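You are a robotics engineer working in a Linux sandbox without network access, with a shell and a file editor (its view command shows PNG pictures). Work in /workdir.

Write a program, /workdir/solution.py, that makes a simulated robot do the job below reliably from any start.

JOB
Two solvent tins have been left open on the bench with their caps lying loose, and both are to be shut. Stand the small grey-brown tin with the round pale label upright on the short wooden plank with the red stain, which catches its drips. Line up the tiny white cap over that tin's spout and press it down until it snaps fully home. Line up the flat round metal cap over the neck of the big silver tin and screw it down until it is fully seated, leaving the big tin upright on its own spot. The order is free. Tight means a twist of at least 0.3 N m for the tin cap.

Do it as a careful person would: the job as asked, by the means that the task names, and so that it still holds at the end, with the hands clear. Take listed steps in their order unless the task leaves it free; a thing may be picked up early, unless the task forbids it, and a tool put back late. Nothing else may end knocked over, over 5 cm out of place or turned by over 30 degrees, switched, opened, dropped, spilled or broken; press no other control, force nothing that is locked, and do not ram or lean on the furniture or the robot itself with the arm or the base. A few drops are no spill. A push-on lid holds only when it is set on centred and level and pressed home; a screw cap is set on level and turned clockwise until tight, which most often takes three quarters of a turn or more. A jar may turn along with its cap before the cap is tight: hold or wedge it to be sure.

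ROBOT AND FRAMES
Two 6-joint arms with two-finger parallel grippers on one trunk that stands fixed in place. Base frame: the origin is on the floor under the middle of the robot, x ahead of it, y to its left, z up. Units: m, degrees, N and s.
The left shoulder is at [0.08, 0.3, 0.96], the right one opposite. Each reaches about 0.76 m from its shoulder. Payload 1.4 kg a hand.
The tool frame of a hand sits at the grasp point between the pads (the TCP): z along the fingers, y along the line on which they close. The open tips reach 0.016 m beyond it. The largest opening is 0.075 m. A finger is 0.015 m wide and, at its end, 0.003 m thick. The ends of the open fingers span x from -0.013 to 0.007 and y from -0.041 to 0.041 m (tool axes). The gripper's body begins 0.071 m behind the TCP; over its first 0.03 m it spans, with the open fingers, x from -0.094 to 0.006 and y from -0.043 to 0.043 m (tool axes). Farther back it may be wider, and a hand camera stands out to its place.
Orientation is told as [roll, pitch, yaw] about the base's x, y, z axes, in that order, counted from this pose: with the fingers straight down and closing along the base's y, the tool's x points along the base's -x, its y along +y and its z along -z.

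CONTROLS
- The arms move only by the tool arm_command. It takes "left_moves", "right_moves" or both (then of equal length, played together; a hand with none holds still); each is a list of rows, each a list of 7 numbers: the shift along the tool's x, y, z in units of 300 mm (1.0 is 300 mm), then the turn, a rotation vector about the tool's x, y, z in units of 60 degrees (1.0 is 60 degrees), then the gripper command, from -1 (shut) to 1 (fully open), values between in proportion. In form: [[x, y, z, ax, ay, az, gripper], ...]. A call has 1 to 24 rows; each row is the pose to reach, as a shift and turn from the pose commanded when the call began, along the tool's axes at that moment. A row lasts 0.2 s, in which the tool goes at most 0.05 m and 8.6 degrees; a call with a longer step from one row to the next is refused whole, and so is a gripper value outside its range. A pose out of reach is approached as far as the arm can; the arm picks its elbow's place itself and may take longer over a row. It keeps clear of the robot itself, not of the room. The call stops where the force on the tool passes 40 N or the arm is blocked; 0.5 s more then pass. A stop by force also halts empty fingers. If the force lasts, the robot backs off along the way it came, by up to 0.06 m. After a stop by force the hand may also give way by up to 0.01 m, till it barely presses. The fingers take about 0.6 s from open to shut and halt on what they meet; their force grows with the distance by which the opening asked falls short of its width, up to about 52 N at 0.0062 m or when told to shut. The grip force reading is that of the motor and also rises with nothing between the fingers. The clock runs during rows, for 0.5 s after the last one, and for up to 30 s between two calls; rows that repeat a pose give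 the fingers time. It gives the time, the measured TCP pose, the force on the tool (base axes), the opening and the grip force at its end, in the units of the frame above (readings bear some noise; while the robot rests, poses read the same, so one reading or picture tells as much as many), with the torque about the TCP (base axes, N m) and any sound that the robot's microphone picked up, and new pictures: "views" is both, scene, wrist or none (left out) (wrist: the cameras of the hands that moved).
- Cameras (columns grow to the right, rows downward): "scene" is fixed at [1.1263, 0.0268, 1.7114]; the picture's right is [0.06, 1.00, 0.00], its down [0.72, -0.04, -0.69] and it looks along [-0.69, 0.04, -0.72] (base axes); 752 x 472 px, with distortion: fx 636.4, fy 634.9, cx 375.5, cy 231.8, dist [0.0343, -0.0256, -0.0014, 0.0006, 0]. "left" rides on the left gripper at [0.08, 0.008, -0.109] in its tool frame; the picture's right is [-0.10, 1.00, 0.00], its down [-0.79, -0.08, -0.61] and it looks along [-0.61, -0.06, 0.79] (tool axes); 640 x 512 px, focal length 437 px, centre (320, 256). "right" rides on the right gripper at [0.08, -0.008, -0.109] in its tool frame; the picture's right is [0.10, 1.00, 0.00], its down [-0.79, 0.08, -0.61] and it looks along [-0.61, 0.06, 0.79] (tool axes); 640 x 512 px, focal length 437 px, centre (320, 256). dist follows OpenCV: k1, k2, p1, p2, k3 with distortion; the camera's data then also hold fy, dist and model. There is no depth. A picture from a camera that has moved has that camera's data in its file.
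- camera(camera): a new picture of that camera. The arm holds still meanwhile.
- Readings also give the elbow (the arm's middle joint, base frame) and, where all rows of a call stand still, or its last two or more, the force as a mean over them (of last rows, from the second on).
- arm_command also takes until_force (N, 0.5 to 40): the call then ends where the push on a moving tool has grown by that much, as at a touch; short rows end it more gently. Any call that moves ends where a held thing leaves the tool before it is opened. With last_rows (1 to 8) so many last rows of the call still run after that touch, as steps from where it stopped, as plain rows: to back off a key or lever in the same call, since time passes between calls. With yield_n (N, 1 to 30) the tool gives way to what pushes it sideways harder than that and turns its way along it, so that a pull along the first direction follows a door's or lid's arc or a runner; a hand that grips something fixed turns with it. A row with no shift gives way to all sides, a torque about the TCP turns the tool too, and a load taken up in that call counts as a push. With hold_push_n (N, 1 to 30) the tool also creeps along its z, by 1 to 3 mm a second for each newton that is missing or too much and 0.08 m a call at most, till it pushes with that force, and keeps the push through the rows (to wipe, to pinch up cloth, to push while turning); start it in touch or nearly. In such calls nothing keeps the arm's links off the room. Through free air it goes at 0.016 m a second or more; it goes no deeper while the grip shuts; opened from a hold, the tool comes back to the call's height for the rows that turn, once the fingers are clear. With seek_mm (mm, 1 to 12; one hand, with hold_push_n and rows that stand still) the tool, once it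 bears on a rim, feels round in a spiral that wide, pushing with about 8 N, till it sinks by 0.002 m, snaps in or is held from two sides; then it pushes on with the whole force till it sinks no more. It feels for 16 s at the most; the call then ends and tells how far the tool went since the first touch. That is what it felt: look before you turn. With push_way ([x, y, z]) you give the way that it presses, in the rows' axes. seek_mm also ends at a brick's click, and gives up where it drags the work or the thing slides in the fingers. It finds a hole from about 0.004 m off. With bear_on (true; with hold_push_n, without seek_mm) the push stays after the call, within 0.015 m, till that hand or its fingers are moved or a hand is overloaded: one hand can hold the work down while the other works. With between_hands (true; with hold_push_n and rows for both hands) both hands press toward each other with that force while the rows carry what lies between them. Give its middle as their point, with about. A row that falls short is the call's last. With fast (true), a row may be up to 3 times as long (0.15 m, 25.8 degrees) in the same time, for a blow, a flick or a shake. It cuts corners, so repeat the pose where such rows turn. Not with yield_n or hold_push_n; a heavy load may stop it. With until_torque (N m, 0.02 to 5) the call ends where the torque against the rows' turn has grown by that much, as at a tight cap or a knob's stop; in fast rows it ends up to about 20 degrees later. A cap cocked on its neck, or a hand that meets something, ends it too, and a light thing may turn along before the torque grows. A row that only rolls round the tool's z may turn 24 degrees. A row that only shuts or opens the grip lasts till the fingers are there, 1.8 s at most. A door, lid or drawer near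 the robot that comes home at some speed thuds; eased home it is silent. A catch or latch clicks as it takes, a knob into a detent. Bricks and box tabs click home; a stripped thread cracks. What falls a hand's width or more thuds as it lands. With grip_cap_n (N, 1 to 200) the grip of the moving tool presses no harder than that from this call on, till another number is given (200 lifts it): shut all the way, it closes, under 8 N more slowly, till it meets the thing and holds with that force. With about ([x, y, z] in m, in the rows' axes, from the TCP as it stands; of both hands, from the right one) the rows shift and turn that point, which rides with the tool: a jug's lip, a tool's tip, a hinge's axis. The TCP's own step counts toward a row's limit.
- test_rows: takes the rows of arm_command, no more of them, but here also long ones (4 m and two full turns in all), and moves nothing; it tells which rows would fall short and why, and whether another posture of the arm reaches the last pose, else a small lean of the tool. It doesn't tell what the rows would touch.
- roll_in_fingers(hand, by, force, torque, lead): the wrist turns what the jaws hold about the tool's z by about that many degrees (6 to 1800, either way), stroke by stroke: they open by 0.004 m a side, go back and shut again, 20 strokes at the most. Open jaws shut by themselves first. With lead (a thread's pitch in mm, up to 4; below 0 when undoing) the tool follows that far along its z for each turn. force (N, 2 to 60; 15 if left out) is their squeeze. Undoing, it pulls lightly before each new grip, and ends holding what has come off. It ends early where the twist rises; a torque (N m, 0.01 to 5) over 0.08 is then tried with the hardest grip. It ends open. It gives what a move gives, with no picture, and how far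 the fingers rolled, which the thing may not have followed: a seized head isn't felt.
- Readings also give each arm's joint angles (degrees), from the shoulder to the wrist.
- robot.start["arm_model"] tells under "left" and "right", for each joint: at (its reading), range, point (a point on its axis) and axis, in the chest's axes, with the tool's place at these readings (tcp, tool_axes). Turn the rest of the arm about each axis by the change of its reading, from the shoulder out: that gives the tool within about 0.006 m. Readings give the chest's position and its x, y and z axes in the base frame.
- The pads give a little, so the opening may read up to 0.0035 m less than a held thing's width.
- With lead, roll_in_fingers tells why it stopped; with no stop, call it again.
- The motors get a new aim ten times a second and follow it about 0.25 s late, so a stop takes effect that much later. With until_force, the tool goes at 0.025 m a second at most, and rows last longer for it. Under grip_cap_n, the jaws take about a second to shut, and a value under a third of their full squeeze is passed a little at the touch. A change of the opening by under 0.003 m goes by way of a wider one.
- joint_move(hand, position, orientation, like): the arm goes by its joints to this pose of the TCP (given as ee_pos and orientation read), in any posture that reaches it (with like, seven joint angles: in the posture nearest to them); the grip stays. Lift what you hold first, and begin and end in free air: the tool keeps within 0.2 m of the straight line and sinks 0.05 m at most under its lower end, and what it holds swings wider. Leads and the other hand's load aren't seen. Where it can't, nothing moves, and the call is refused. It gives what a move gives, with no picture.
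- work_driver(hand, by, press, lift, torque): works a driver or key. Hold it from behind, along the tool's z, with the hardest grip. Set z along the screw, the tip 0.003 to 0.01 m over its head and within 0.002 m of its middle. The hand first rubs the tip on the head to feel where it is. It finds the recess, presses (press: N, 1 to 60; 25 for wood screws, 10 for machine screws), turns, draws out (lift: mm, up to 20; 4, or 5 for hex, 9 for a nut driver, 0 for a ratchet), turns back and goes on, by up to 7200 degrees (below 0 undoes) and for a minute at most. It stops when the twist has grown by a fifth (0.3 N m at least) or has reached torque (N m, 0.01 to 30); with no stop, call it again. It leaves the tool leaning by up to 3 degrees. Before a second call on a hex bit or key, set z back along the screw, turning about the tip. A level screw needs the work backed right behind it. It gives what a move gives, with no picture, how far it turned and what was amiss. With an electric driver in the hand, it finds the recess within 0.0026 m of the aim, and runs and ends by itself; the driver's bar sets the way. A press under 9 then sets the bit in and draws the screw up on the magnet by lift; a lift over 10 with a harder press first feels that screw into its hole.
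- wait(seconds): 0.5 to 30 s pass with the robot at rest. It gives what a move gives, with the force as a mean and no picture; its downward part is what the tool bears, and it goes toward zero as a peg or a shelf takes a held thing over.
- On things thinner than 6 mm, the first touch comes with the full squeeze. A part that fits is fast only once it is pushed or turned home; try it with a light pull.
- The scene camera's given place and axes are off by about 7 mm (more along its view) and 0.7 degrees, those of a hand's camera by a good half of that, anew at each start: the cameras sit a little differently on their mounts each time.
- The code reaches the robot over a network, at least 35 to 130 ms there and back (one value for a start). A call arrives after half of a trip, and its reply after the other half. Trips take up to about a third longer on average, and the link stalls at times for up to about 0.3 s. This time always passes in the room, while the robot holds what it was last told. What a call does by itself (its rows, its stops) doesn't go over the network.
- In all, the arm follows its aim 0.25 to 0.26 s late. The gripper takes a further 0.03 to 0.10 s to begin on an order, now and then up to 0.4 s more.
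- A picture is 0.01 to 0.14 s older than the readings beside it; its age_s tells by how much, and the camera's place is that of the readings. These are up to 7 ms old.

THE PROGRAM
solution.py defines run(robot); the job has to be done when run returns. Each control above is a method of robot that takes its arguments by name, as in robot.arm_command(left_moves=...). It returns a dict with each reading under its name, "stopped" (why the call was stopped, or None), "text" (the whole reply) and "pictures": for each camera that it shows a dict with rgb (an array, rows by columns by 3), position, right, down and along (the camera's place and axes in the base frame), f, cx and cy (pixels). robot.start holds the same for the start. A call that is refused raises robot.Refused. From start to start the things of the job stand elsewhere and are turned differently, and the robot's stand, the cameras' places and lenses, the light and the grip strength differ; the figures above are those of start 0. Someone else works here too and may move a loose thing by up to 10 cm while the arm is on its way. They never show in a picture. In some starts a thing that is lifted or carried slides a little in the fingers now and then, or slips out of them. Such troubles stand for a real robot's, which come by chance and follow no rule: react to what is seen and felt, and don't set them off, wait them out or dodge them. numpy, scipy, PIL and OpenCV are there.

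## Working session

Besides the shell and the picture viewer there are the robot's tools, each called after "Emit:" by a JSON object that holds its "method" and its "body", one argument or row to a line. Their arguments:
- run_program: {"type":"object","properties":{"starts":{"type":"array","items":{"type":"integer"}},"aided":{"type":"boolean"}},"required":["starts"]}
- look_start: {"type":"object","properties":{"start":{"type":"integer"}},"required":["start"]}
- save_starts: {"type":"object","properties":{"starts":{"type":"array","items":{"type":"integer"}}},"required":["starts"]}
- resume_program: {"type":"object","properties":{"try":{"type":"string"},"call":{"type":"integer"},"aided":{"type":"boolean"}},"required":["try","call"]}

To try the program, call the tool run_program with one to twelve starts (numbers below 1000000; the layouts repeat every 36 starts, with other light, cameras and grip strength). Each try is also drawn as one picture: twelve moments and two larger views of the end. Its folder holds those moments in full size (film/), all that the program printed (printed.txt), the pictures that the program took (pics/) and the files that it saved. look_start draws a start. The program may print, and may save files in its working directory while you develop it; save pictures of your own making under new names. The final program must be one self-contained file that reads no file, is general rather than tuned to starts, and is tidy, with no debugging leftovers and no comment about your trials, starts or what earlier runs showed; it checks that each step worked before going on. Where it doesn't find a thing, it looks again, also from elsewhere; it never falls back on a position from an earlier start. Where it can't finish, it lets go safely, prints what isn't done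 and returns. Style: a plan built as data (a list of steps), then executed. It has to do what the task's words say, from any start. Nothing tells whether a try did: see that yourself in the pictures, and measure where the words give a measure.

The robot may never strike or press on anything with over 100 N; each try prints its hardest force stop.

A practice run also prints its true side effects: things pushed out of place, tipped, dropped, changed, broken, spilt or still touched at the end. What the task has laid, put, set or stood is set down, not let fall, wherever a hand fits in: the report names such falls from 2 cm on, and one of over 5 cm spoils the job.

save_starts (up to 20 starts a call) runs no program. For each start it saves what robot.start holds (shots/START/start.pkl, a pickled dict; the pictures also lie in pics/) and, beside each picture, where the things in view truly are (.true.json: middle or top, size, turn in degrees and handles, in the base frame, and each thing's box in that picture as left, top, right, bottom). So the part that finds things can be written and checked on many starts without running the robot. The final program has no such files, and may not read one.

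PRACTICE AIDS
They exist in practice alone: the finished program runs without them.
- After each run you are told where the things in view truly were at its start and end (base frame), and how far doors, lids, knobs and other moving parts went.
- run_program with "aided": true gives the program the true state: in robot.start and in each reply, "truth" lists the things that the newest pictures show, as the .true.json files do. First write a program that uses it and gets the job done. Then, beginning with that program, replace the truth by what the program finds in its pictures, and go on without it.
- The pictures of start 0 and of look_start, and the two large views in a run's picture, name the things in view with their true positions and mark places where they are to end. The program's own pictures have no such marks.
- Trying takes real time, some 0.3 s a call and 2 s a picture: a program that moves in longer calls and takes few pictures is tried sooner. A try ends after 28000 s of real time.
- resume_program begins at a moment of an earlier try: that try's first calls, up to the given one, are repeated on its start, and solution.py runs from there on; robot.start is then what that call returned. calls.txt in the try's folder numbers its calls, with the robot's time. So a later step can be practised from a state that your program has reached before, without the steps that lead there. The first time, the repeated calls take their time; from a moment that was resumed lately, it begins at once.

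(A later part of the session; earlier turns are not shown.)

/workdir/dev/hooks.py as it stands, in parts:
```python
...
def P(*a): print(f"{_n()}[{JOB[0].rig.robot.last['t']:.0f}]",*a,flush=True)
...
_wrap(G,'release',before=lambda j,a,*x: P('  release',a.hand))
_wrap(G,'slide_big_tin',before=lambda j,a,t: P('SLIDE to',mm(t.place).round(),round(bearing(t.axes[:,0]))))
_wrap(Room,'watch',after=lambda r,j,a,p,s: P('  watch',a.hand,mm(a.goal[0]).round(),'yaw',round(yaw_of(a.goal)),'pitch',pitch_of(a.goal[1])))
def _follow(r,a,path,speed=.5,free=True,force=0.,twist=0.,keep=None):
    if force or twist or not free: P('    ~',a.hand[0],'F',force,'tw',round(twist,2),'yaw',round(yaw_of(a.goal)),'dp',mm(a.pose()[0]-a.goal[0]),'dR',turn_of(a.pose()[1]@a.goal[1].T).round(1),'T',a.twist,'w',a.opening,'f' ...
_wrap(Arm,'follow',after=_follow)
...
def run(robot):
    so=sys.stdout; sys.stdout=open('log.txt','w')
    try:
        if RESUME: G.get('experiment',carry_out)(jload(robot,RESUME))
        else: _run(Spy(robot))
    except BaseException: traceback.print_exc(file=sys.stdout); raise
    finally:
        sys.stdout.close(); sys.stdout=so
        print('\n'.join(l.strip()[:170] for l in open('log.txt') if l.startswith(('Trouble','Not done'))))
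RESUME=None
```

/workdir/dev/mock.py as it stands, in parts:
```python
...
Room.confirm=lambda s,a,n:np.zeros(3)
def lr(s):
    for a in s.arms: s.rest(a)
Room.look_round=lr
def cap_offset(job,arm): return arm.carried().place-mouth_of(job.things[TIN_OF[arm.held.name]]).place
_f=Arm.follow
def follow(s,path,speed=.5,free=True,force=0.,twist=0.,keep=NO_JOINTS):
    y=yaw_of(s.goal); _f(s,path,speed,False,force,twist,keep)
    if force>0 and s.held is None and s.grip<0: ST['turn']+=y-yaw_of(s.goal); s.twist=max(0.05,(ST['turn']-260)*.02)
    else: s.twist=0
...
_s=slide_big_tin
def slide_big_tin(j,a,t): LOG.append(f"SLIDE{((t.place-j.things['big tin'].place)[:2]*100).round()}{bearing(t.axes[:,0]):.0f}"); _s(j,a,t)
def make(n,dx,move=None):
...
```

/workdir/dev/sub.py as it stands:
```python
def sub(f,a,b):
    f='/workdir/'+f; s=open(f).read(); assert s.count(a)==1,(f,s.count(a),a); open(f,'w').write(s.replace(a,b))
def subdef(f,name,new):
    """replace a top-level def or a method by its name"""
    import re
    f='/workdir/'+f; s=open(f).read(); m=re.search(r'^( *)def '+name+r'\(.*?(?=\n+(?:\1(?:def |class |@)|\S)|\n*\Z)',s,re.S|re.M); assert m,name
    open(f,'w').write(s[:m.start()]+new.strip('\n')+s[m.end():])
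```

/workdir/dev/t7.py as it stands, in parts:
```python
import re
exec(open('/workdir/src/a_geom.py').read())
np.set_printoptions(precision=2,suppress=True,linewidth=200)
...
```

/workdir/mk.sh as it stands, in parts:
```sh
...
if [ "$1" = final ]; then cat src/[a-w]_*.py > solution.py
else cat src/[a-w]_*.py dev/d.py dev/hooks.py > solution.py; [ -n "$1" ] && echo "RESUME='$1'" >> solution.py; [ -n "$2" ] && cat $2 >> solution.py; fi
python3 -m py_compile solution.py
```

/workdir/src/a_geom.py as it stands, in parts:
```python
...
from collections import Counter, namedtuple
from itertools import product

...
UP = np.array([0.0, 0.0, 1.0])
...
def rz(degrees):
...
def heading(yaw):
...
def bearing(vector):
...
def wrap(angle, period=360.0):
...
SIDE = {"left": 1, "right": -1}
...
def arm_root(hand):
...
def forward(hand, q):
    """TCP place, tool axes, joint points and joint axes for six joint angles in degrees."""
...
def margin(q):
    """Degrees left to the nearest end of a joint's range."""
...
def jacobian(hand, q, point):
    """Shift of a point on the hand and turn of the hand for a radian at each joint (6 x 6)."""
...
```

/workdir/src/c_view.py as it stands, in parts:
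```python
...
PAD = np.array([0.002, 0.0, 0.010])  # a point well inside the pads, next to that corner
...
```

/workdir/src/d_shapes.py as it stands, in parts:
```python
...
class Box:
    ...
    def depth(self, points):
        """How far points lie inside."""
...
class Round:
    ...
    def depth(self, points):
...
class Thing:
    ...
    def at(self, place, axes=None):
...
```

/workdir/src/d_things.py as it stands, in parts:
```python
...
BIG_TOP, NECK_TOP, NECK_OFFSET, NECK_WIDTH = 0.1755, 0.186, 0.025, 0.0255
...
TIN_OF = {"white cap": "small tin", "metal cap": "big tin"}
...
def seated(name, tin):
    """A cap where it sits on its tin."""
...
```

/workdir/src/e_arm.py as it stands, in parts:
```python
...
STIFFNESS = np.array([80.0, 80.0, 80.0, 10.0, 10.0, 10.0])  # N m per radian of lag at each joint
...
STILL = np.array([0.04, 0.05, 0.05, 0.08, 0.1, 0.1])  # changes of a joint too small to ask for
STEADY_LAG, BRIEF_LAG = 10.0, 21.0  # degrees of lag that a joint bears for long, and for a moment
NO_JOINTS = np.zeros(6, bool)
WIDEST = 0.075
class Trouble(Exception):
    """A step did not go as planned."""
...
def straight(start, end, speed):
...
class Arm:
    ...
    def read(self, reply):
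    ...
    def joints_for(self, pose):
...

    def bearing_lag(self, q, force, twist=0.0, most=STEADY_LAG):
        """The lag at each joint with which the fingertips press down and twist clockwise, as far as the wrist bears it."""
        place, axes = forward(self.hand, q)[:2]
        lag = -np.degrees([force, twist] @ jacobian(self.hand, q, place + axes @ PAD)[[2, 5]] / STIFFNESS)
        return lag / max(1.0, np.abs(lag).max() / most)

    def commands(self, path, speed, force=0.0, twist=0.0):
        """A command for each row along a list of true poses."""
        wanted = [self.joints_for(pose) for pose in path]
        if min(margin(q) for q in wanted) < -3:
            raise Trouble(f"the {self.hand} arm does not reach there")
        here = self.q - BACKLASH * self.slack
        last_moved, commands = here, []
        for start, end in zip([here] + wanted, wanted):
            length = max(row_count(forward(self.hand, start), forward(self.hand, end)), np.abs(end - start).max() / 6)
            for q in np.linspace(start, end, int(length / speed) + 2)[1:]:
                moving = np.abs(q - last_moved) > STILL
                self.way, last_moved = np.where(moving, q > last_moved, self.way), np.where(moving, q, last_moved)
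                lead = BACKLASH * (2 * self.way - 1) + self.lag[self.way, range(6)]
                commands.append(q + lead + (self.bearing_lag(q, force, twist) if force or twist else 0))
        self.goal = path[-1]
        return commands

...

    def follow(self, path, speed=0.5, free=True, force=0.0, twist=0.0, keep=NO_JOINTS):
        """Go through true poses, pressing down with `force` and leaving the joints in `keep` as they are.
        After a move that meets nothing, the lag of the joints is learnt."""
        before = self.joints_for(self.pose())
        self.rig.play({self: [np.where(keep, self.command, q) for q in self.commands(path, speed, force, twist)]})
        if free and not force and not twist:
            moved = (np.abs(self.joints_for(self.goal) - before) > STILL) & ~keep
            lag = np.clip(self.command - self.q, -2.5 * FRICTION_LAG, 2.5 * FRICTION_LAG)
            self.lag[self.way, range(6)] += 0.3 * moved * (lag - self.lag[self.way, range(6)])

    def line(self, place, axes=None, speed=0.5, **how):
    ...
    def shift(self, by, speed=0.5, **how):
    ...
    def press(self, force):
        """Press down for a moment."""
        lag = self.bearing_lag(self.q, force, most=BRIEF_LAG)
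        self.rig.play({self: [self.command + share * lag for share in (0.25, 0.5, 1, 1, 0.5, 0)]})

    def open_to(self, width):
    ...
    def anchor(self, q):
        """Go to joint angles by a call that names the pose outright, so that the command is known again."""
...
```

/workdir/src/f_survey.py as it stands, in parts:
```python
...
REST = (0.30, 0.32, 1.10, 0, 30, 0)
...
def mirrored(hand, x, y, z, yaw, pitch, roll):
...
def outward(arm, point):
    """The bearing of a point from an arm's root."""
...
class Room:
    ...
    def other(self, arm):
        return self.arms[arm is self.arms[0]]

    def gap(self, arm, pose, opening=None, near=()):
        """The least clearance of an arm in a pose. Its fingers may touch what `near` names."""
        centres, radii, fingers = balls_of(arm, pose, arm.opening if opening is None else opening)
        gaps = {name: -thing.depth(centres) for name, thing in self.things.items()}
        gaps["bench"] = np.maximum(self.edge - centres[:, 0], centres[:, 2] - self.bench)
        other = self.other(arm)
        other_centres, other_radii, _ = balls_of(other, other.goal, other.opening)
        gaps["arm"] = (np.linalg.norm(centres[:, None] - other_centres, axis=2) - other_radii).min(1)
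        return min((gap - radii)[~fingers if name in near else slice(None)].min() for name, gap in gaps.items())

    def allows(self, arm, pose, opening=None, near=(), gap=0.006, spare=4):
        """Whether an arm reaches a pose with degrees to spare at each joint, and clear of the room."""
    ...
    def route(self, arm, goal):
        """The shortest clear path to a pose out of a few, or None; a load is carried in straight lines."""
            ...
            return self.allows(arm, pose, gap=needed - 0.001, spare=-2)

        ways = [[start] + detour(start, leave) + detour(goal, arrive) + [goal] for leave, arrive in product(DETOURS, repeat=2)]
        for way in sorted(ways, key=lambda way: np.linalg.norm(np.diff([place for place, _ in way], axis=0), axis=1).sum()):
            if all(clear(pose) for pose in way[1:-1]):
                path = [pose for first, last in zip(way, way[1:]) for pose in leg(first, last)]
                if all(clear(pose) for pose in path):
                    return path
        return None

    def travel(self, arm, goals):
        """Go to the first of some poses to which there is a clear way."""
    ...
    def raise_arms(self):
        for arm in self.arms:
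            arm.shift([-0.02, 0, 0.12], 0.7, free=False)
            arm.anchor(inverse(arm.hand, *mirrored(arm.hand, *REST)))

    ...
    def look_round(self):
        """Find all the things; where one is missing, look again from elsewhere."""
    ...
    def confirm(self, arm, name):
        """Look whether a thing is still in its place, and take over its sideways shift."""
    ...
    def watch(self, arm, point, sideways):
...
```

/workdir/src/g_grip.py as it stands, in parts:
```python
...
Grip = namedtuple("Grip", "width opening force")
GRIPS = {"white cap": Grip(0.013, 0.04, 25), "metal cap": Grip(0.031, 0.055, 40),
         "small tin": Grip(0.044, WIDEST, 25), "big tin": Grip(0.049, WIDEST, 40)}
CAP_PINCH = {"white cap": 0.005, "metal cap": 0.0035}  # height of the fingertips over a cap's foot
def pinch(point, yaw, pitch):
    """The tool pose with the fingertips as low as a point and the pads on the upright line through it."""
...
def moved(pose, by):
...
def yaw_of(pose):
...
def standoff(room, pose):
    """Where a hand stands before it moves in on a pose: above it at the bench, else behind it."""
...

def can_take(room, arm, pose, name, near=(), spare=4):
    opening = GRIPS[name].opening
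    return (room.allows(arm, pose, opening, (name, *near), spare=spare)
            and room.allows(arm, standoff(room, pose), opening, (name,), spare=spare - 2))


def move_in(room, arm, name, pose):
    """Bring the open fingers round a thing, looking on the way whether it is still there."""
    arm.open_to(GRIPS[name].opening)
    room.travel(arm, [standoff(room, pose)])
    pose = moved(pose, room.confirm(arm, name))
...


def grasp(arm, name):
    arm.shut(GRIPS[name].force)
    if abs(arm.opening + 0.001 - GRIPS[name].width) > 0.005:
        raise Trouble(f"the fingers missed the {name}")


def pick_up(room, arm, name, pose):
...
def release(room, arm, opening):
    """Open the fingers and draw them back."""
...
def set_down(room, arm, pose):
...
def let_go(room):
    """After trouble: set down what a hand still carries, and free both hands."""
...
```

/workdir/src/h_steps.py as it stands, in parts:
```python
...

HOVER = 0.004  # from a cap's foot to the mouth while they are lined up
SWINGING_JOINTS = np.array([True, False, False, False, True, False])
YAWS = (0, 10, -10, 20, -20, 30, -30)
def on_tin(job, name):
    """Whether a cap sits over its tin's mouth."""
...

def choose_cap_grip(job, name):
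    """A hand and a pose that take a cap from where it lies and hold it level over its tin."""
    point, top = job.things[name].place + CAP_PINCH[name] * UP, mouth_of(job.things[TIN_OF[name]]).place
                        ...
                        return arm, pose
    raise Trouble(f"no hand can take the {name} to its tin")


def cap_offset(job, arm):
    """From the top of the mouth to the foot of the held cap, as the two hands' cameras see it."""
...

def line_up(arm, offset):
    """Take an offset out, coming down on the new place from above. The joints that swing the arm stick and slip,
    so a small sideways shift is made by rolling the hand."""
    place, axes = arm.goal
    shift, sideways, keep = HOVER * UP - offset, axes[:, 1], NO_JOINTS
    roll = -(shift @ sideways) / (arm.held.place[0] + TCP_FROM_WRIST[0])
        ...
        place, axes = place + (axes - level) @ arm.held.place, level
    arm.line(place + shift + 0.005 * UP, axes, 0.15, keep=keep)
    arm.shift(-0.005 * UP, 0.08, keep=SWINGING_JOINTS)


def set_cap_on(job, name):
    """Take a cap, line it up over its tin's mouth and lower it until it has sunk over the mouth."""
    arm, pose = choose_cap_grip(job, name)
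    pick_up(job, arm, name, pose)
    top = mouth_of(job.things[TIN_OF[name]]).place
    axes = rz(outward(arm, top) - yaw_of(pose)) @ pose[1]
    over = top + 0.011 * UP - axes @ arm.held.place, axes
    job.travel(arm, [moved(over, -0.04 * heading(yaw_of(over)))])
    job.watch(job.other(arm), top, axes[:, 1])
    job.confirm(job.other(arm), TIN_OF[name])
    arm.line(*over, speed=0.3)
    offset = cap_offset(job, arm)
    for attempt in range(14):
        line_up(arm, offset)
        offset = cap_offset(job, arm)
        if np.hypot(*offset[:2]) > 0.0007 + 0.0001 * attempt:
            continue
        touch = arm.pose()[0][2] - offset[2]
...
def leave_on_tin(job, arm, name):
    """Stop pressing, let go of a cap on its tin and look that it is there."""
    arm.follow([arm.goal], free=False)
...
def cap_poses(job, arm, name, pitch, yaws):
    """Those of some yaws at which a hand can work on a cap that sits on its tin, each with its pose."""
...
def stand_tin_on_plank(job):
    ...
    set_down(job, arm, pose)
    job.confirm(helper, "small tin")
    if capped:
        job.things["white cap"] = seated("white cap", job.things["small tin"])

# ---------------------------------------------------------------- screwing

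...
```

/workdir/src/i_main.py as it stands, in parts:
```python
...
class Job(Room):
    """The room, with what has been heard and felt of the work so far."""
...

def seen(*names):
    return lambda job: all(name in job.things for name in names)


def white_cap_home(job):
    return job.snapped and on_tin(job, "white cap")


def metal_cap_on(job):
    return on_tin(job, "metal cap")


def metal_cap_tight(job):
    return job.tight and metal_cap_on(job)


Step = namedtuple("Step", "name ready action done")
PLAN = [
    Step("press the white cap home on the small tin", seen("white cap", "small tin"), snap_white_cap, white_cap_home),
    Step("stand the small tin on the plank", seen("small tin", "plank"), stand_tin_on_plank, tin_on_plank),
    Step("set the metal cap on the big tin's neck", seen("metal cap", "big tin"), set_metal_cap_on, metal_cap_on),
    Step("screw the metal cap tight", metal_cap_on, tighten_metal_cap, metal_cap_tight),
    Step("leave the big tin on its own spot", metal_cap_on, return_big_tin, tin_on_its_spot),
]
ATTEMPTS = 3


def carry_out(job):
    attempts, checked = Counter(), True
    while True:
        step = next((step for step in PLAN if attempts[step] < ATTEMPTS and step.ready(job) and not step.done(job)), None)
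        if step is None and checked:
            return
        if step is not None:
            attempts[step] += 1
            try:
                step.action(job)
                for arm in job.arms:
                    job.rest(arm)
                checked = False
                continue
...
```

```bash
cd /workdir && . env.sh
python3 - <<'E'
exec(open('/workdir/dev/sub.py').read())
# drop twist feed-forward
subdef('src/e_arm.py','bearing_lag','''
    def pressing(self, q, force, most=STEADY_LAG):
        """The lag at each joint with which the fingertips press down with a force, as far as the wrist bears it."""
        place, axes = forward(self.hand, q)[:2]
        lag = -np.degrees(force * jacobian(self.hand, q, place + axes @ PAD)[2] / STIFFNESS)
        return lag / max(1.0, np.abs(lag).max() / most)
''')
sub('src/e_arm.py',"STEADY_LAG, BRIEF_LAG = 10.0, 21.0","STEADY_LAG, BRIEF_LAG = 8.0, 21.0")
sub('src/e_arm.py',"def commands(self, path, speed, force=0.0, twist=0.0):","def commands(self, path, speed, force=0.0):")
sub('src/e_arm.py',"(self.bearing_lag(q, force, twist) if force or twist else 0)","(self.pressing(q, force) if force else 0)")
sub('src/e_arm.py',"free=True, force=0.0, twist=0.0, keep=NO_JOINTS):","free=True, force=0.0, keep=NO_JOINTS):")
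sub('src/e_arm.py',"self.commands(path, speed, force, twist)]","self.commands(path, speed, force)]")
sub('src/e_arm.py',"        if free and not force and not twist:","        if free and not force:")
sub('src/e_arm.py',"self.bearing_lag(self.q, force, most=BRIEF_LAG)","self.pressing(self.q, force, BRIEF_LAG)")
sub('dev/hooks.py',"force=0.,twist=0.,keep=None):\n    if force or twist or not free: P('    ~',a.hand[0],'F',force,'tw',round(twist,2),","force=0.,keep=None):\n    if force or not free: P('    ~',a.hand[0],'F',force,")
sub('dev/mock.py',"force=0.,twist=0.,keep=NO_JOINTS):\n    y=yaw_of(s.goal); _f(s,path,speed,False,force,twist,keep)","force=0.,keep=NO_JOINTS):\n    y=yaw_of(s.goal); _f(s,path,speed,False,force,keep)")
# room
sub('src/f_survey.py',"- other_radii).min(1)\n","- other_radii).min(1) - 0.01\n")
subdef('src/f_survey.py','rest','''
    def rest(self):
        """Bring both arms back to their resting poses, the one with a clear way first."""
        away = [arm for arm in self.arms if np.linalg.norm(arm.pose()[0] - mirrored(arm.hand, *REST)[0]) > 0.03]
        if len(away) == 2 and self.route(away[0], mirrored(away[0].hand, *REST)) is None:
            away.reverse()
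        for arm in away:
            self.travel(arm, [mirrored(arm.hand, *REST)])
            arm.anchor(arm.command)
            arm.open_to(WIDEST)
''')
sub('src/f_survey.py','''        for arm in self.arms:
            self.rest(arm)
''','''        self.rest()
''')
sub('src/i_main.py','''                for arm in job.arms:
                    job.rest(arm)
''','''                job.rest()
''')
sub('src/f_survey.py','''    def gap(self''','''    def supposing(self, thing):
        """The same room with one thing elsewhere."""
        room = copy.copy(self)
        room.things = {**self.things, thing.name: thing}
        return room

    def gap(self''')
sub('dev/mock.py',"def lr(s):\n    for a in s.arms: s.rest(a)\n","def lr(s): s.rest()\n")
# grips
sub('src/g_grip.py','''GRIPS = {"white cap": Grip(0.013, 0.04, 25), "metal cap": Grip(0.031, 0.055, 40),
         "small tin": Grip(0.044, WIDEST, 25), "big tin": Grip(0.049, WIDEST, 40)}''','''GRIPS = {"white cap": Grip(0.013, 0.04, 25), "metal cap": Grip(0.031, 0.055, 60), "neck": Grip(NECK_WIDTH, 0.05, 60),
         "small tin": Grip(0.046, WIDEST, 25), "big tin": Grip(0.052, WIDEST, 40)}''')
subdef('src/g_grip.py','can_take','''
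def can_take(room, arm, pose, part, near=(), spare=4):
    opening, name = GRIPS[part].opening, owner(part)
    return (room.allows(arm, pose, opening, (name, *near), spare=spare)
            and room.allows(arm, standoff(room, pose), opening, (name,), spare=spare - 2))
''')
sub('src/g_grip.py','def can_take(','''def owner(part):
    return "big tin" if part == "neck" else part


def can_take(''')
sub('src/g_grip.py','''def move_in(room, arm, name, pose):
    """Bring the open fingers round a thing, looking on the way whether it is still there."""
    arm.open_to(GRIPS[name].opening)
''','''def move_in(room, arm, part, pose):
    """Bring the open fingers round a thing, looking on the way whether it is still there."""
    name = owner(part)
    arm.open_to(GRIPS[part].opening)
''')
# line up
sub('src/h_steps.py',"HOVER = 0.004 ","HOVER = 0.003 ")
sub('src/h_steps.py','''    arm.line(place + shift + 0.005 * UP, axes, 0.15, keep=keep)
    arm.shift(-0.005 * UP, 0.08, keep=SWINGING_JOINTS)
''','''    arm.line(place + shift + 0.005 * UP + 0.003 * heading(yaw_of(arm.goal)), axes, 0.15, keep=keep)
    arm.line(place + shift, speed=0.08, keep=SWINGING_JOINTS)
''')
sub('src/h_steps.py','def line_up(arm, offset):','def line_up(arm, offset, share):')
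sub('src/h_steps.py','"""Take an offset out, coming down on the new place from above. The joints that swing the arm stick and slip,\n    so a small sideways shift is made by rolling the hand."""','"""Take a share of an offset out, always coming down on the new place from the same side. The joints that swing\n    the arm stick and slip, so a small sideways shift is made by rolling the hand."""')
sub('src/h_steps.py',"= HOVER * UP - offset, axes","= share * (HOVER * UP - offset), axes")
sub('src/h_steps.py','''    over = top + 0.011 * UP - axes @ arm.held.place, axes
    job.travel(arm, [moved(over, -0.04 * heading(yaw_of(over)))])
    job.watch(job.other(arm), top, axes[:, 1])
    job.confirm(job.other(arm), TIN_OF[name])
    arm.line(*over, speed=0.3)
    offset = cap_offset(job, arm)
    for attempt in range(14):
        line_up(arm, offset)
        offset = cap_offset(job, arm)
        if np.hypot(*offset[:2]) > 0.0007 + 0.0001 * attempt:
''','''    job.travel(arm, [(top + 0.012 * UP - axes @ arm.held.place, axes)])
    job.watch(job.other(arm), top, axes[:, 1])
    offset = cap_offset(job, arm)
    for attempt in range(20):
        line_up(arm, offset, 0.7 if attempt else 1.0)
        offset = cap_offset(job, arm)
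        if np.hypot(*offset[:2]) > min(0.0007 + 0.00005 * attempt, 0.0012):
''')
s=open('/workdir/src/h_steps.py').read()
i=s.index('# ---------------------------------------------------------------- screwing')
s=s[:i]+'''# ---------------------------------------------------------------- the big tin

TIGHT = 0.52  # twist as the wrist reads it, about 0.1 N m of its own friction included
TIN_WEIGHT = 5.0  # taken off the bench while the big tin is slid


def hands_for_screwing(job):
    """The arm nearer to the big tin, which turns the cap, and the other one, which holds the tin."""
    return sorted(job.arms, key=lambda arm: np.linalg.norm(job.things["big tin"].place - arm_root(arm.hand)))


def holding_pose(job, arm, spare=4):
    """A pose in which a hand pinches the end of the big tin's body, or None."""
    tin = job.things["big tin"]
    for skew_by, height, pitch, end in product((0, 10), (0.125, 0.11), (60, 70, 78, 85), (-1, 1)):
        off = wrap(bearing(-end * tin.axes[:, 0]) - outward(arm, tin.place))
        yaw = outward(arm, tin.place) + off - np.clip(off, -skew_by, skew_by)
        pose = pinch(tin.point([0.024 * end, 0, height]), yaw, pitch)
        if can_take(job, arm, pose, "big tin", spare=spare):
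            return pose
    return None


def slide_poses(job, arm, part, there):
    """The first and last pose of a hand that slides the big tin by its neck or cap, or None."""
    tin = job.things["big tin"]
    local = [NECK_OFFSET, 0, BIG_TOP + (0.0035 if part == "neck" else 0.005)]
    swing = wrap(bearing(there.axes[:, 0]) - bearing(tin.axes[:, 0]))
    for pitch, yaw in product(range(45, 90, 5), YAWS):
        yaw += outward(arm, tin.place)
        start, end = pinch(tin.point(local), yaw, pitch), pinch(there.point(local), yaw + swing, pitch)
        if margin(arm.joints_for(end)) > 7 and can_take(job, arm, start, part, ["big tin"], 7):
            return start, end
    return None


def slide_big_tin(job, there):
    """Slide the big tin along the bench by its neck or cap, with most of its weight in the hand."""
    arm, part = hands_for_screwing(job)[0], "metal cap" if on_tin(job, "metal cap") else "neck"
    poses = slide_poses(job, arm, part, there)
    if poses is None:
        raise Trouble("the big tin cannot be slid there")
    start, end = poses
    move_in(job, arm, part, start)
    grasp(arm, part)
    arm.follow([moved(start, 0.002 * UP)], force=-TIN_WEIGHT)
    arm.line(*moved(end, 0.002 * UP), speed=0.15, force=-TIN_WEIGHT)
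    arm.follow([end], free=False)
    job.things["big tin"] = there
    if part == "metal cap":
        job.things[part] = seated(part, there)
    release(job, arm, GRIPS[part].opening)
    job.look_round()


def way_is_free(job, there):
    """Whether the big tin passes the other things as it slides to a place."""
    tin = job.things["big tin"]
    others = [thing for thing in job.things.values() if thing is not tin and thing.place[2] < job.bench + 0.1]
    rim = np.array([[x, y, 0.005] for x in np.linspace(-0.048, 0.048, 7) for y in (-0.027, 0, 0.027)])
    way = np.vstack([tin.at(*pose).point(rim) for pose in straight((tin.place, tin.axes), (there.place, there.axes), 0.3)])
    return way[-len(rim):, 0].min() > job.edge + 0.03 and all(thing.depth(way).max() < -0.012 for thing in others)


def big_tin_in_reach(job):
    return job.tight or "big tin" in job.things and holding_pose(job, hands_for_screwing(job)[1]) is not None


def bring_big_tin_near(job):
    tin, holder = job.things["big tin"], hands_for_screwing(job)[1]
    side = SIDE[holder.hand]
    moves = product(np.arange(0, 0.11, 0.015), np.arange(-0.03, 0.13, 0.015), (0, 12, 24, 36))
    for back, over, swing in sorted(moves, key=lambda move: np.hypot(*move[:2]) + 0.001 * move[2]):
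        there = tin.at(tin.place + [-back, side * over, 0], rz(side * swing) @ tin.axes)
        then = job.supposing(there)
        if (way_is_free(job, there) and holding_pose(then, holder, 8) is not None
                and (on_tin(job, "metal cap") or cap_grip(then, "metal cap"))):
            return slide_big_tin(job, there)
    raise Trouble("there is no place where the big tin can be held")


def choose_stroke(job, arm):
    """The pitch and the first and last yaw of a wide clockwise stroke on the metal cap."""
    strokes = []
    for pitch in range(40, 90, 5):
        yaws = cap_poses(job, arm, "metal cap", pitch, range(-45, 50, 5))
        for first in yaws:
            last = next(yaw for yaw in range(first, -60, -5) if yaw - 5 not in yaws)
            strokes.append((first - last - 0.8 * pitch, pitch, first, last))
    if not strokes or max(strokes)[2] - max(strokes)[3] < 20:
        raise Trouble(f"the {arm.hand} hand has no room to turn the metal cap")
    return max(strokes)[1:]


def screw(job, arm):
    """Turn the metal cap clockwise, stroke by stroke, until it keeps resisting with the twist that is asked."""
    name = "metal cap"
    pitch, first, last = choose_stroke(job, arm)

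    def pose(yaw):
        point = job.things[name].place + CAP_PINCH[name] * UP
        return pinch(point, outward(arm, point) + yaw, pitch)

    move_in(job, arm, name, pose(first))
    twists = [0.0] * 3
    for _ in range(int(720 / (first - last))):
        grasp(arm, name)
        yaw = first
        while yaw > last and np.mean(twists[-3:]) < TIGHT:
            yaw = max(yaw - (10 if twists[-1] < TIGHT / 2 else 3), last)
            arm.line(*pose(yaw), speed=0.6, force=4)
            twists.append(arm.twist)
        arm.follow([arm.goal], free=False)
        if np.mean(twists[-3:]) >= TIGHT:
            return release(job, arm, GRIPS[name].opening)
        arm.open_to(GRIPS[name].opening)
        arm.follow([pose(back) for back in np.linspace(last, first, 16)], 0.9)
        job.confirm(arm, name)
        arm.line(*pose(first))
    raise Trouble("the metal cap turns without getting tight")


def tighten_metal_cap(job):
    arm, holder = hands_for_screwing(job)
    move_in(job, holder, "big tin", holding_pose(job, holder))
    grasp(holder, "big tin")
    screw(job, arm)
    job.tight = True
    release(job, holder, WIDEST)


def tin_on_its_spot(job):
    if "big tin" not in job.things:
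        return False
    tin = job.things["big tin"]
    return (np.linalg.norm(tin.place - job.spot.place) < 0.012
            and abs(wrap(bearing(tin.axes[:, 0]) - bearing(job.spot.axes[:, 0]))) < 10)


def return_big_tin(job):
    slide_big_tin(job, job.spot)
'''
s=s.replace('''def choose_cap_grip(job, name):
    """A hand and a pose that take a cap from where it lies and hold it level over its tin."""''','''def cap_grip(job, name):
    """A hand and a pose that take a cap from where it lies and hold it level over its tin, or None."""''')
s=s.replace('''    raise Trouble(f"no hand can take the {name} to its tin")
''','''    return None
''')
s=s.replace('''    arm, pose = choose_cap_grip(job, name)
''','''    grip = cap_grip(job, name)
    if grip is None:
        raise Trouble(f"no hand can take the {name} to its tin")
    arm, pose = grip
''')
open('/workdir/src/h_steps.py','w').write(s)
sub('src/i_main.py','''    Step("set the metal cap on the big tin's neck", seen("metal cap", "big tin"), set_metal_cap_on, metal_cap_on),
    Step("screw the metal cap tight", metal_cap_on, tighten_metal_cap, metal_cap_tight),
    Step("leave the big tin on its own spot", metal_cap_on, return_big_tin, tin_on_its_spot),''','''    Step("bring the big tin within reach of both hands", seen("metal cap", "big tin"), bring_big_tin_near, big_tin_in_reach),
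    Step("set the metal cap on the big tin's neck", seen("metal cap", "big tin"), set_metal_cap_on, metal_cap_on),
    Step("screw the metal cap tight", lambda job: metal_cap_on(job) and big_tin_in_reach(job), tighten_metal_cap, metal_cap_tight),
    Step("leave the big tin on its own spot", seen("big tin"), return_big_tin, tin_on_its_spot),''')
sub('dev/mock.py',"def slide_big_tin(j,a,t):","def slide_big_tin(j,t):"); sub('dev/mock.py',"_s(j,a,t)","_s(j,t)")
sub('dev/hooks.py',"before=lambda j,a,t: P('SLIDE","before=lambda j,t: P('SLIDE")
E
(python3 dev/mock.py "range(0,36,2)" "[0.02]" > /tmp/m0.txt &  python3 dev/mock.py "range(1,36,2)" "[0.02]" > /tmp/m1.txt; wait); cat /tmp/m0.txt /tmp/m1.txt | sort -n | sed -E 's/ \+0.02 //; s/ w0[^ ]*//g'
```

```text
0 l:wc y-16 p55 l:st y0 p55 h0.07 SLIDE[0. 0.]-66 r:nn y17 p65 r:mc y27 p64 l:bt y-66 p85 h0.13 st45/-5 r:mc y59 p75 SLIDE[0. 0.]-90 r:mc y17 p65 |m-1 16s  
1 l:wc y-21 p58 l:st y0 p60 h0.07 SLIDE[0. 0.]-66 r:nn y2 p60 r:mc y23 p61 l:bt y-56 p85 h0.13 st45/5 r:mc y55 p75 SLIDE[0. 0.]-90 r:mc y12 p60 |m6 13s  
2 r:wc y6 p49 l:st y0 p55 h0.07 SLIDE[0. 0.]-66 r:nn y-2 p50 r:mc y20 p52 l:bt y-66 p85 h0.13 st45/-5 r:mc y51 p65 SLIDE[0. 0.]-90 r:mc y8 p50 |m4 8s  
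3 r:wc y33 p58 l:st y0 p65 h0.07 SLIDE[-3.  0.]-66 r:nn y8 p60 r:mc y-2 p55 l:bt y-56 p85 h0.12 st45/5 r:mc y51 p65 SLIDE[3. 0.]-90 r:mc y28 p55 |m4 11s  
4 l:wc y-21 p58 l:st y0 p60 h0.07 SLIDE[0. 0.]-66 r:nn y2 p60 r:mc y23 p61 l:bt y-56 p85 h0.13 st45/5 r:mc y55 p75 SLIDE[0. 0.]-90 r:mc y12 p60 |m4 10s  
5 l:wc y-17 p46 l:st y0 p45 h0.07 r:mc y30 p55 l:bt y-80 p85 h0.13 st40/-30 r:mc y56 p60 |m8 7s  
6 l:wc y-21 p58 l:st y0 p60 h0.07 SLIDE[0. 0.]-66 r:nn y2 p60 r:mc y23 p61 l:bt y-56 p85 h0.13 st45/5 r:mc y55 p75 SLIDE[0. 0.]-90 r:mc y12 p60 |m2 11s  
7 l:wc y-16 p55 l:st y0 p55 h0.07 SLIDE[0. 0.]-66 r:nn y17 p65 r:mc y27 p64 l:bt y-66 p85 h0.13 st45/-5 r:mc y59 p75 SLIDE[0. 0.]-90 r:mc y17 p65 |m5 10s  
8 l:wc y-16 p55 l:st y0 p55 h0.07 SLIDE[0. 0.]-66 r:nn y17 p65 r:mc y27 p64 l:bt y-66 p85 h0.13 st45/-5 r:mc y59 p75 SLIDE[0. 0.]-90 r:mc y17 p65 |m5 9s  
9 l:wc y-15 p64 l:st y0 p70 h0.09 SLIDE[0. 0.]-54 r:nn y-5 p75 r:mc y15 p76 l:bt y-44 p85 h0.13 st40/20 r:mc y54 p85 SLIDE[0. 0.]-90 r:mc y25 p75 |m4 12s  
10 r:wc y33 p58 l:st y0 p65 h0.07 SLIDE[-3.  0.]-66 r:nn y8 p60 r:mc y-2 p55 l:bt y-56 p85 h0.12 st45/5 r:mc y51 p65 SLIDE[3. 0.]-90 r:mc y28 p55 |m4 10s  
11 r:wc y33 p58 l:st y0 p65 h0.07 SLIDE[-3.  0.]-66 r:nn y8 p60 r:mc y-2 p55 l:bt y-56 p85 h0.12 st45/5 r:mc y51 p65 SLIDE[3. 0.]-90 r:mc y28 p55 |m4 10s  
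12 r:wc y35 p46 l:st y0 p55 h0.07 SLIDE[0. 0.]-78 r:nn y3 p45 r:mc y-14 p46 l:bt y-68 p85 h0.13 st45/-5 r:mc y46 p50 SLIDE[0. 0.]-90 r:mc y3 p45 |m10 7s  
13 l:wc y-17 p46 l:st y0 p45 h0.07 r:mc y30 p55 l:bt y-80 p85 h0.13 st40/-30 r:mc y56 p60 |m8 6s  
14 l:wc y-17 p46 l:st y0 p45 h0.07 r:mc y30 p55 l:bt y-80 p85 h0.13 st40/-30 r:mc y56 p60 |m8 7s  
15 l:wc y-16 p55 l:st y0 p55 h0.07 SLIDE[0. 0.]-66 r:nn y17 p65 r:mc y27 p64 l:bt y-66 p85 h0.13 st45/-5 r:mc y59 p75 SLIDE[0. 0.]-90 r:mc y17 p65 |m2 10s  
16 l:wc y-23 p49 l:st y0 p50 h0.07 SLIDE[0. 0.]-78 r:nn y13 p50 r:mc y25 p52 l:bt y-78 p85 h0.13 st40/-25 r:mc y51 p60 SLIDE[0. 0.]-90 r:mc y13 p50 |m7 7s  
17 l:wc y-21 p58 l:st y0 p60 h0.07 SLIDE[0. 0.]-66 r:nn y2 p60 r:mc y23 p61 l:bt y-56 p85 h0.13 st45/5 r:mc y55 p75 SLIDE[0. 0.]-90 r:mc y12 p60 |m-1 7s  
18 l:wc y-23 p49 l:st y0 p50 h0.07 SLIDE[0. 0.]-78 r:nn y13 p50 r:mc y25 p52 l:bt y-78 p85 h0.13 st40/-25 r:mc y51 p60 SLIDE[0. 0.]-90 r:mc y13 p50 |m7 7s  
19 r:wc y6 p49 l:st y0 p55 h0.07 SLIDE[0. 0.]-66 r:nn y-2 p50 r:mc y20 p52 l:bt y-66 p85 h0.13 st45/-5 r:mc y51 p65 SLIDE[0. 0.]-90 r:mc y8 p50 |m4 8s  
20 l:wc y-17 p46 l:st y0 p45 h0.07 r:mc y30 p55 l:bt y-80 p85 h0.13 st40/-30 r:mc y56 p60 |m4 6s  
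21 r:wc y6 p49 l:st y0 p55 h0.07 SLIDE[0. 0.]-66 r:nn y-2 p50 r:mc y20 p52 l:bt y-66 p85 h0.13 st45/-5 r:mc y51 p65 SLIDE[0. 0.]-90 r:mc y8 p50 |m4 8s  
22 r:wc y33 p58 l:st y0 p65 h0.07 SLIDE[-3.  0.]-66 r:nn y8 p60 r:mc y-2 p55 l:bt y-56 p85 h0.12 st45/5 r:mc y51 p65 SLIDE[3. 0.]-90 r:mc y28 p55 |m4 10s  
23 l:wc y-23 p49 l:st y0 p50 h0.07 SLIDE[0. 0.]-78 r:nn y13 p50 r:mc y25 p52 l:bt y-78 p85 h0.13 st40/-25 r:mc y51 p60 SLIDE[0. 0.]-90 r:mc y13 p50 |m7 7s  
24 r:wc y6 p49 l:st y0 p55 h0.07 SLIDE[0. 0.]-66 r:nn y-2 p50 r:mc y20 p52 l:bt y-66 p85 h0.13 st45/-5 r:mc y51 p65 SLIDE[0. 0.]-90 r:mc y8 p50 |m4 7s  
25 l:wc y-21 p58 l:st y0 p60 h0.07 SLIDE[0. 0.]-66 r:nn y2 p60 r:mc y23 p61 l:bt y-56 p85 h0.13 st45/5 r:mc y55 p75 SLIDE[0. 0.]-90 r:mc y12 p60 |m5 9s  
26 l:wc y-25 p40 l:st y0 p45 h0.07 r:mc y-2 p43 l:bt y-90 p85 h0.13 st45/-35 r:mc y57 p50 |m5 7s  
27 l:wc y-25 p40 l:st y0 p45 h0.07 r:mc y-2 p43 l:bt y-90 p85 h0.13 st45/-35 r:mc y57 p50 |m5 9s  
28 l:wc y-21 p58 l:st y0 p60 h0.07 SLIDE[0. 0.]-66 r:nn y2 p60 r:mc y23 p61 l:bt y-56 p85 h0.13 st45/5 r:mc y55 p75 SLIDE[0. 0.]-90 r:mc y12 p60 |m6 7s  
29 l:wc y-21 p58 l:st y0 p60 h0.07 SLIDE[0. 0.]-66 r:nn y2 p60 r:mc y23 p61 l:bt y-56 p85 h0.13 st45/5 r:mc y55 p75 SLIDE[0. 0.]-90 r:mc y12 p60 |m6 8s  
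30 r:wc y6 p49 l:st y0 p55 h0.07 SLIDE[0. 0.]-66 r:nn y-2 p50 r:mc y20 p52 l:bt y-66 p85 h0.13 st45/-5 r:mc y51 p65 SLIDE[0. 0.]-90 r:mc y8 p50 |m4 7s  
31 r:wc y31 p70 l:st y0 p80 h0.11 r:mc y17 p70 |m4 22s NOT DONE ['bring the big ', 'screw the meta'] {'there is no place where the big tin can be held.'}
32 l:wc y-21 p58 l:st y0 p60 h0.07 SLIDE[0. 0.]-66 r:nn y2 p60 r:mc y23 p61 l:bt y-56 p85 h0.13 st45/5 r:mc y55 p75 SLIDE[0. 0.]-90 r:mc y12 p60 |m6 9s  
33 l:wc y-16 p55 l:st y0 p55 h0.07 SLIDE[0. 0.]-66 r:nn y17 p65 r:mc y27 p64 l:bt y-66 p85 h0.13 st45/-5 r:mc y59 p75 SLIDE[0. 0.]-90 r:mc y17 p65 |m5 7s  
34 l:wc y-23 p49 l:st y0 p50 h0.07 SLIDE[0. 0.]-78 r:nn y13 p50 r:mc y25 p52 l:bt y-78 p85 h0.13 st40/-25 r:mc y51 p60 SLIDE[0. 0.]-90 r:mc y13 p50 |m7 8s  
35 r:wc y6 p49 l:st y0 p55 h0.07 SLIDE[0. 0.]-66 r:nn y-2 p50 r:mc y20 p52 l:bt y-66 p85 h0.13 st45/-5 r:mc y51 p65 SLIDE[0. 0.]-90 r:mc y8 p50 |m4 8s  
```

```bash
cd /workdir && . env.sh && python3 - <<'E'
exec(open('/workdir/dev/sub.py').read())
sub('src/f_survey.py',"return self.arms[arm is self.arms[0]]","return self.arms[arm.hand == self.arms[0].hand]")
subdef('src/f_survey.py','supposing','''
    def supposing(self, *things):
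        """The same room with some things elsewhere."""
        room = copy.copy(self)
        room.things = {**self.things, **{thing.name: thing for thing in things}}
        room.arms = [copy.copy(arm) for arm in self.arms]
        return room
''')
sub('src/g_grip.py',"    if abs(arm.opening + 0.001 - GRIPS[name].width) > 0.005:","    if abs((arm.opening + 0.001) / GRIPS[name].width - 1) > 0.05 + 0.0015 / GRIPS[name].width:")
subdef('src/h_steps.py','holding_pose','''
def holding_pose(job, spare=4):
    """A pose in which the one hand pinches the end of the big tin and leaves the other room to turn the cap, or None."""
    tin = job.things["big tin"]
    then = job.supposing(seated("metal cap", tin))
    arm, holder = hands_for_screwing(then)
    for skew_by, height, pitch, end in product((0, 10), (0.125, 0.11), (60, 70, 78, 85), (-1, 1)):
        off = wrap(bearing(-end * tin.axes[:, 0]) - outward(holder, tin.place))
        yaw = outward(holder, tin.place) + off - np.clip(off, -skew_by, skew_by)
        holder.goal, holder.opening = pinch(tin.point([0.024 * end, 0, height]), yaw, pitch), GRIPS["big tin"].width
        if can_take(job, holder, holder.goal, "big tin", spare=spare) and any(
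                len(cap_poses(then, arm, "metal cap", slope, (42 + spare, 10 - 2 * spare))) == 2 for slope in range(45, 90, 5)):
            return holder.goal
    return None
''')
sub('src/h_steps.py','and holding_pose(job, hands_for_screwing(job)[1]) is not None','and holding_pose(job) is not None')
sub('src/h_steps.py','holding_pose(job, holder))','holding_pose(job))')
subdef('src/h_steps.py','bring_big_tin_near','''
def bring_big_tin_near(job):
    tin, side = job.things["big tin"], SIDE[hands_for_screwing(job)[1].hand]
    moves = product(np.arange(0, 0.11, 0.015), np.arange(0, 0.13, 0.015), (0, 12, 24, 36))
    for back, over, swing in sorted(moves, key=lambda move: np.hypot(*move[:2]) + 0.001 * move[2]):
        there = tin.at(tin.place + [-back, side * over, 0], rz(side * swing) @ tin.axes)
        then = job.supposing(there)
        if (way_is_free(job, there) and holding_pose(then, 8) is not None
                and (on_tin(job, "metal cap") or cap_grip(then, "metal cap"))):
            return slide_big_tin(job, there)
    if on_tin(job, "metal cap"):
        raise Trouble("there is no place where the big tin can be held")
    return move_cap_aside(job, "metal cap")
''')
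sub('src/h_steps.py','''def cap_offset(''','''def move_cap_aside(job, name):
    """Lay a cap next to the bench's edge, well clear of the tins, where a hand can take it at any pitch."""
    cap, tin = job.things[name], job.things[TIN_OF[name]]
    point = cap.place + CAP_PINCH[name] * UP
    others = [thing for thing in job.things.values() if thing is not cap]
    spots = [np.array([job.edge + 0.045, tin.place[1] + aside, job.bench])
             for aside in np.outer(np.arange(0.13, 0.3, 0.03), [1, -1]).ravel() * np.sign(tin.place[1])]
    for spot, pitch, arm, yaw in product(spots, range(35, 75, 4), job.arms, YAWS):
        start = pinch(point, outward(arm, point) + yaw, pitch)
        end = pinch(spot + CAP_PINCH[name] * UP, outward(arm, spot), pitch)
        if (all(thing.depth(spot + 0.005 * UP) < -0.05 for thing in others) and np.linalg.norm(spot - cap.place) > 0.04
                and all(can_take(job, arm, pose, name, ["bench", "plank"]) for pose in (start, end))):
            pick_up(job, arm, name, start)
            return set_down(job, arm, moved(end, arm.taken_at[0] - start[0]))
    raise Trouble(f"no hand can take the {name}")


def cap_offset(''')
sub('src/h_steps.py','''    grip = cap_grip(job, name)
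    if grip is None:
        raise Trouble(f"no hand can take the {name} to its tin")
    arm, pose = grip
''','''    arm, pose = cap_grip(job, name)
''')
sub('src/h_steps.py','''    release(job, arm, GRIPS[part].opening)
    job.look_round()
''','''    release(job, arm, GRIPS[part].opening)
''')
sub('src/h_steps.py','''    release(job, arm, GRIPS[name].opening)
    job.confirm(arm, name)
''','''    release(job, arm, GRIPS[name].opening)
''')
sub('src/h_steps.py',"let go of a cap on its tin and look that it is there.","and let go of a cap on its tin.")
sub('src/h_steps.py',"Stop pressing, and","Stop pressing and")
sub('src/h_steps.py','''    job.confirm(helper, "small tin")
''','')
s=open('/workdir/src/i_main.py').read()
i=s.index('def seen(')
s=s[:i]+'''def seen(*names):
    return lambda job: all(name in job.things for name in names)


def cap_at_hand(name):
    return lambda job: name in job.things and TIN_OF[name] in job.things and (on_tin(job, name) or bool(cap_grip(job, name)))


def white_cap_home(job):
    return job.snapped and on_tin(job, "white cap")


def metal_cap_on(job):
    return on_tin(job, "metal cap")


def metal_cap_tight(job):
    return job.tight and metal_cap_on(job)


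Step = namedtuple("Step", "name ready action done")
PLAN = [
    Step("lay the white cap where a hand can take it to its tin",
         seen("white cap", "small tin"), partial(move_cap_aside, name="white cap"), cap_at_hand("white cap")),
    Step("press the white cap home on the small tin",
         cap_at_hand("white cap"), snap_white_cap, white_cap_home),
    Step("stand the small tin on the plank",
         seen("small tin", "plank"), stand_tin_on_plank, tin_on_plank),
    Step("bring the big tin within reach of both hands",
         seen("metal cap", "big tin"), bring_big_tin_near, big_tin_in_reach),
    Step("lay the metal cap where a hand can take it to its tin",
         seen("metal cap", "big tin"), partial(move_cap_aside, name="metal cap"), cap_at_hand("metal cap")),
    Step("set the metal cap on the big tin's neck",
         cap_at_hand("metal cap"), set_metal_cap_on, metal_cap_on),
    Step("screw the metal cap tight",
         lambda job: metal_cap_on(job) and big_tin_in_reach(job), tighten_metal_cap, metal_cap_tight),
    Step("leave the big tin on its own spot",
         seen("big tin"), return_big_tin, tin_on_its_spot),
]
ATTEMPTS = 5


def carry_out(job):
    """Do the first step that is still open, look at what came of it, and so on."""
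    attempts = Counter()
    while True:
        step = next((step for step in PLAN if attempts[step] < ATTEMPTS and not step.done(job) and step.ready(job)), None)
        if step is None:
            return
        attempts[step] += 1
        try:
            step.action(job)
        except Trouble as trouble:
            print(f"Trouble with '{step.name}': {trouble}.")
            let_go(job)
        job.look_round()


def run(robot):
    job = Job(robot)
    try:
        job.raise_arms()
        job.look_round()
        job.spot = job.things.get("big tin")
        carry_out(job)
    except Trouble as trouble:
        print(f"Cannot go on: {trouble}.")
    for step in PLAN:
        if not step.done(job):
            print(f"Not done: {step.name}.")
'''
open('/workdir/src/i_main.py','w').write(s)
sub('src/a_geom.py',"from itertools import product","from functools import partial\nfrom itertools import product")
sub('dev/hooks.py',"('Trouble','Not done')","('Trouble','Not done','Cannot')")
E
python3 dev/mock.py "[0,3,9,12,31,26,16]" "[0.02,-.02]"  | sed -E 's/ w0[^ ]*//g'
```

```text
0 +0.02  l:wc y-16 p55 l:st y0 p55 h0.07 SLIDE[0. 2.]-78 r:nn y7 p60 r:mc y27 p64 l:bt y-68 p85 h0.13 st45/-15 r:mc y61 p75 SLIDE[ 0. -2.]-90 r:mc y18 p60 |m-1 17s  
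0 -0.02  l:wc y-17 p46 l:st y0 p45 h0.07 r:mc y29 p55 l:bt y-80 p85 h0.13 st45/-25 r:mc y60 p65 |m5 10s  
3 +0.02  r:wc y33 p58 l:st y0 p65 h0.07 SLIDE[-5.  2.]-78 r:nn y8 p55 r:mc y-12 p70 l:bt y-68 p85 h0.13 st40/-10 r:mc y47 p60 SLIDE[ 5. -2.]-90 r:mc y10 p60 |m5 12s  
3 -0.02  r:wc y16 p52 l:st y0 p55 h0.07 SLIDE[-2.  2.]-78 r:nn y8 p50 r:mc y-10 p55 l:bt y-68 p85 h0.13 st45/-10 r:mc y52 p60 SLIDE[ 2. -2.]-90 r:mc y10 p50 |m4 9s  
9 +0.02  l:wc y-15 p64 l:st y0 p70 h0.09 SLIDE[-5.  2.]-78 r:nn y15 p70 r:mc y-5 p76 l:bt y-68 p85 h0.13 st35/-15 r:mc y51 p70 SLIDE[ 5. -2.]-90 r:mc y18 p70 |m5 13s  
9 -0.02  l:wc y-16 p55 l:st y0 p60 h0.07 SLIDE[0. 2.]-78 r:nn y16 p65 r:mc y17 p67 l:bt y-68 p85 h0.12 st45/-15 r:mc y60 p80 SLIDE[ 0. -2.]-90 r:mc y18 p65 |m6 13s  
12 +0.02  r:wc y35 p46 l:st y0 p55 h0.07 SLIDE[0. 0.]-78 r:nn y3 p45 r:mc y-14 p46 l:bt y-68 p85 h0.13 st45/-5 r:mc y46 p50 SLIDE[0. 0.]-90 r:mc y3 p45 |m10 8s  
12 -0.02  r:wc y28 p43 l:st y0 p50 h0.07 r:mc y-12 p40 l:bt y-80 p85 h0.13 st45/-20 r:mc y46 p45 |m8 8s  
31 +0.02  r:wc y31 p70 l:st y0 p80 h0.11 r:mc y-3 p43 SLIDE[-7.  4.]-78 r:nn y7 p65 r:mc y-5 p58 l:bt y-68 p85 h0.13 st45/-10 r:mc y55 p70 SLIDE[ 7. -4.]-90 r:mc y12 p65 |m4 21s  
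31 -0.02  r:wc y33 p61 l:st y0 p65 h0.07 SLIDE[-5.  2.]-66 r:nn y7 p60 r:mc y-12 p67 l:bt y-66 p85 h0.12 st45/-10 r:mc y52 p65 SLIDE[ 5. -2.]-90 r:mc y10 p60 |m7 12s  
26 +0.02  l:wc y-25 p40 l:st y0 p45 h0.07 r:mc y-2 p43 l:bt y-90 p85 h0.13 st45/-35 r:mc y57 p50 |m5 6s  
26 -0.02  l:wc y-27 p40 l:st y0 p45 h0.07 r:mc y30 p46 l:bt y-90 p78 h0.13 st45/-30 r:mc y58 p45 |m7 8s  
16 +0.02  l:wc y-23 p49 l:st y0 p50 h0.07 SLIDE[0. 0.]-78 r:nn y13 p50 r:mc y25 p52 l:bt y-78 p85 h0.13 st40/-25 r:mc y51 p60 SLIDE[0. 0.]-90 r:mc y13 p50 |m7 8s  
16 -0.02  l:wc y-24 p43 l:st y0 p45 h0.07 r:mc y-3 p46 l:bt y-90 p85 h0.13 st45/-35 r:mc y57 p55 |m5 9s  
```

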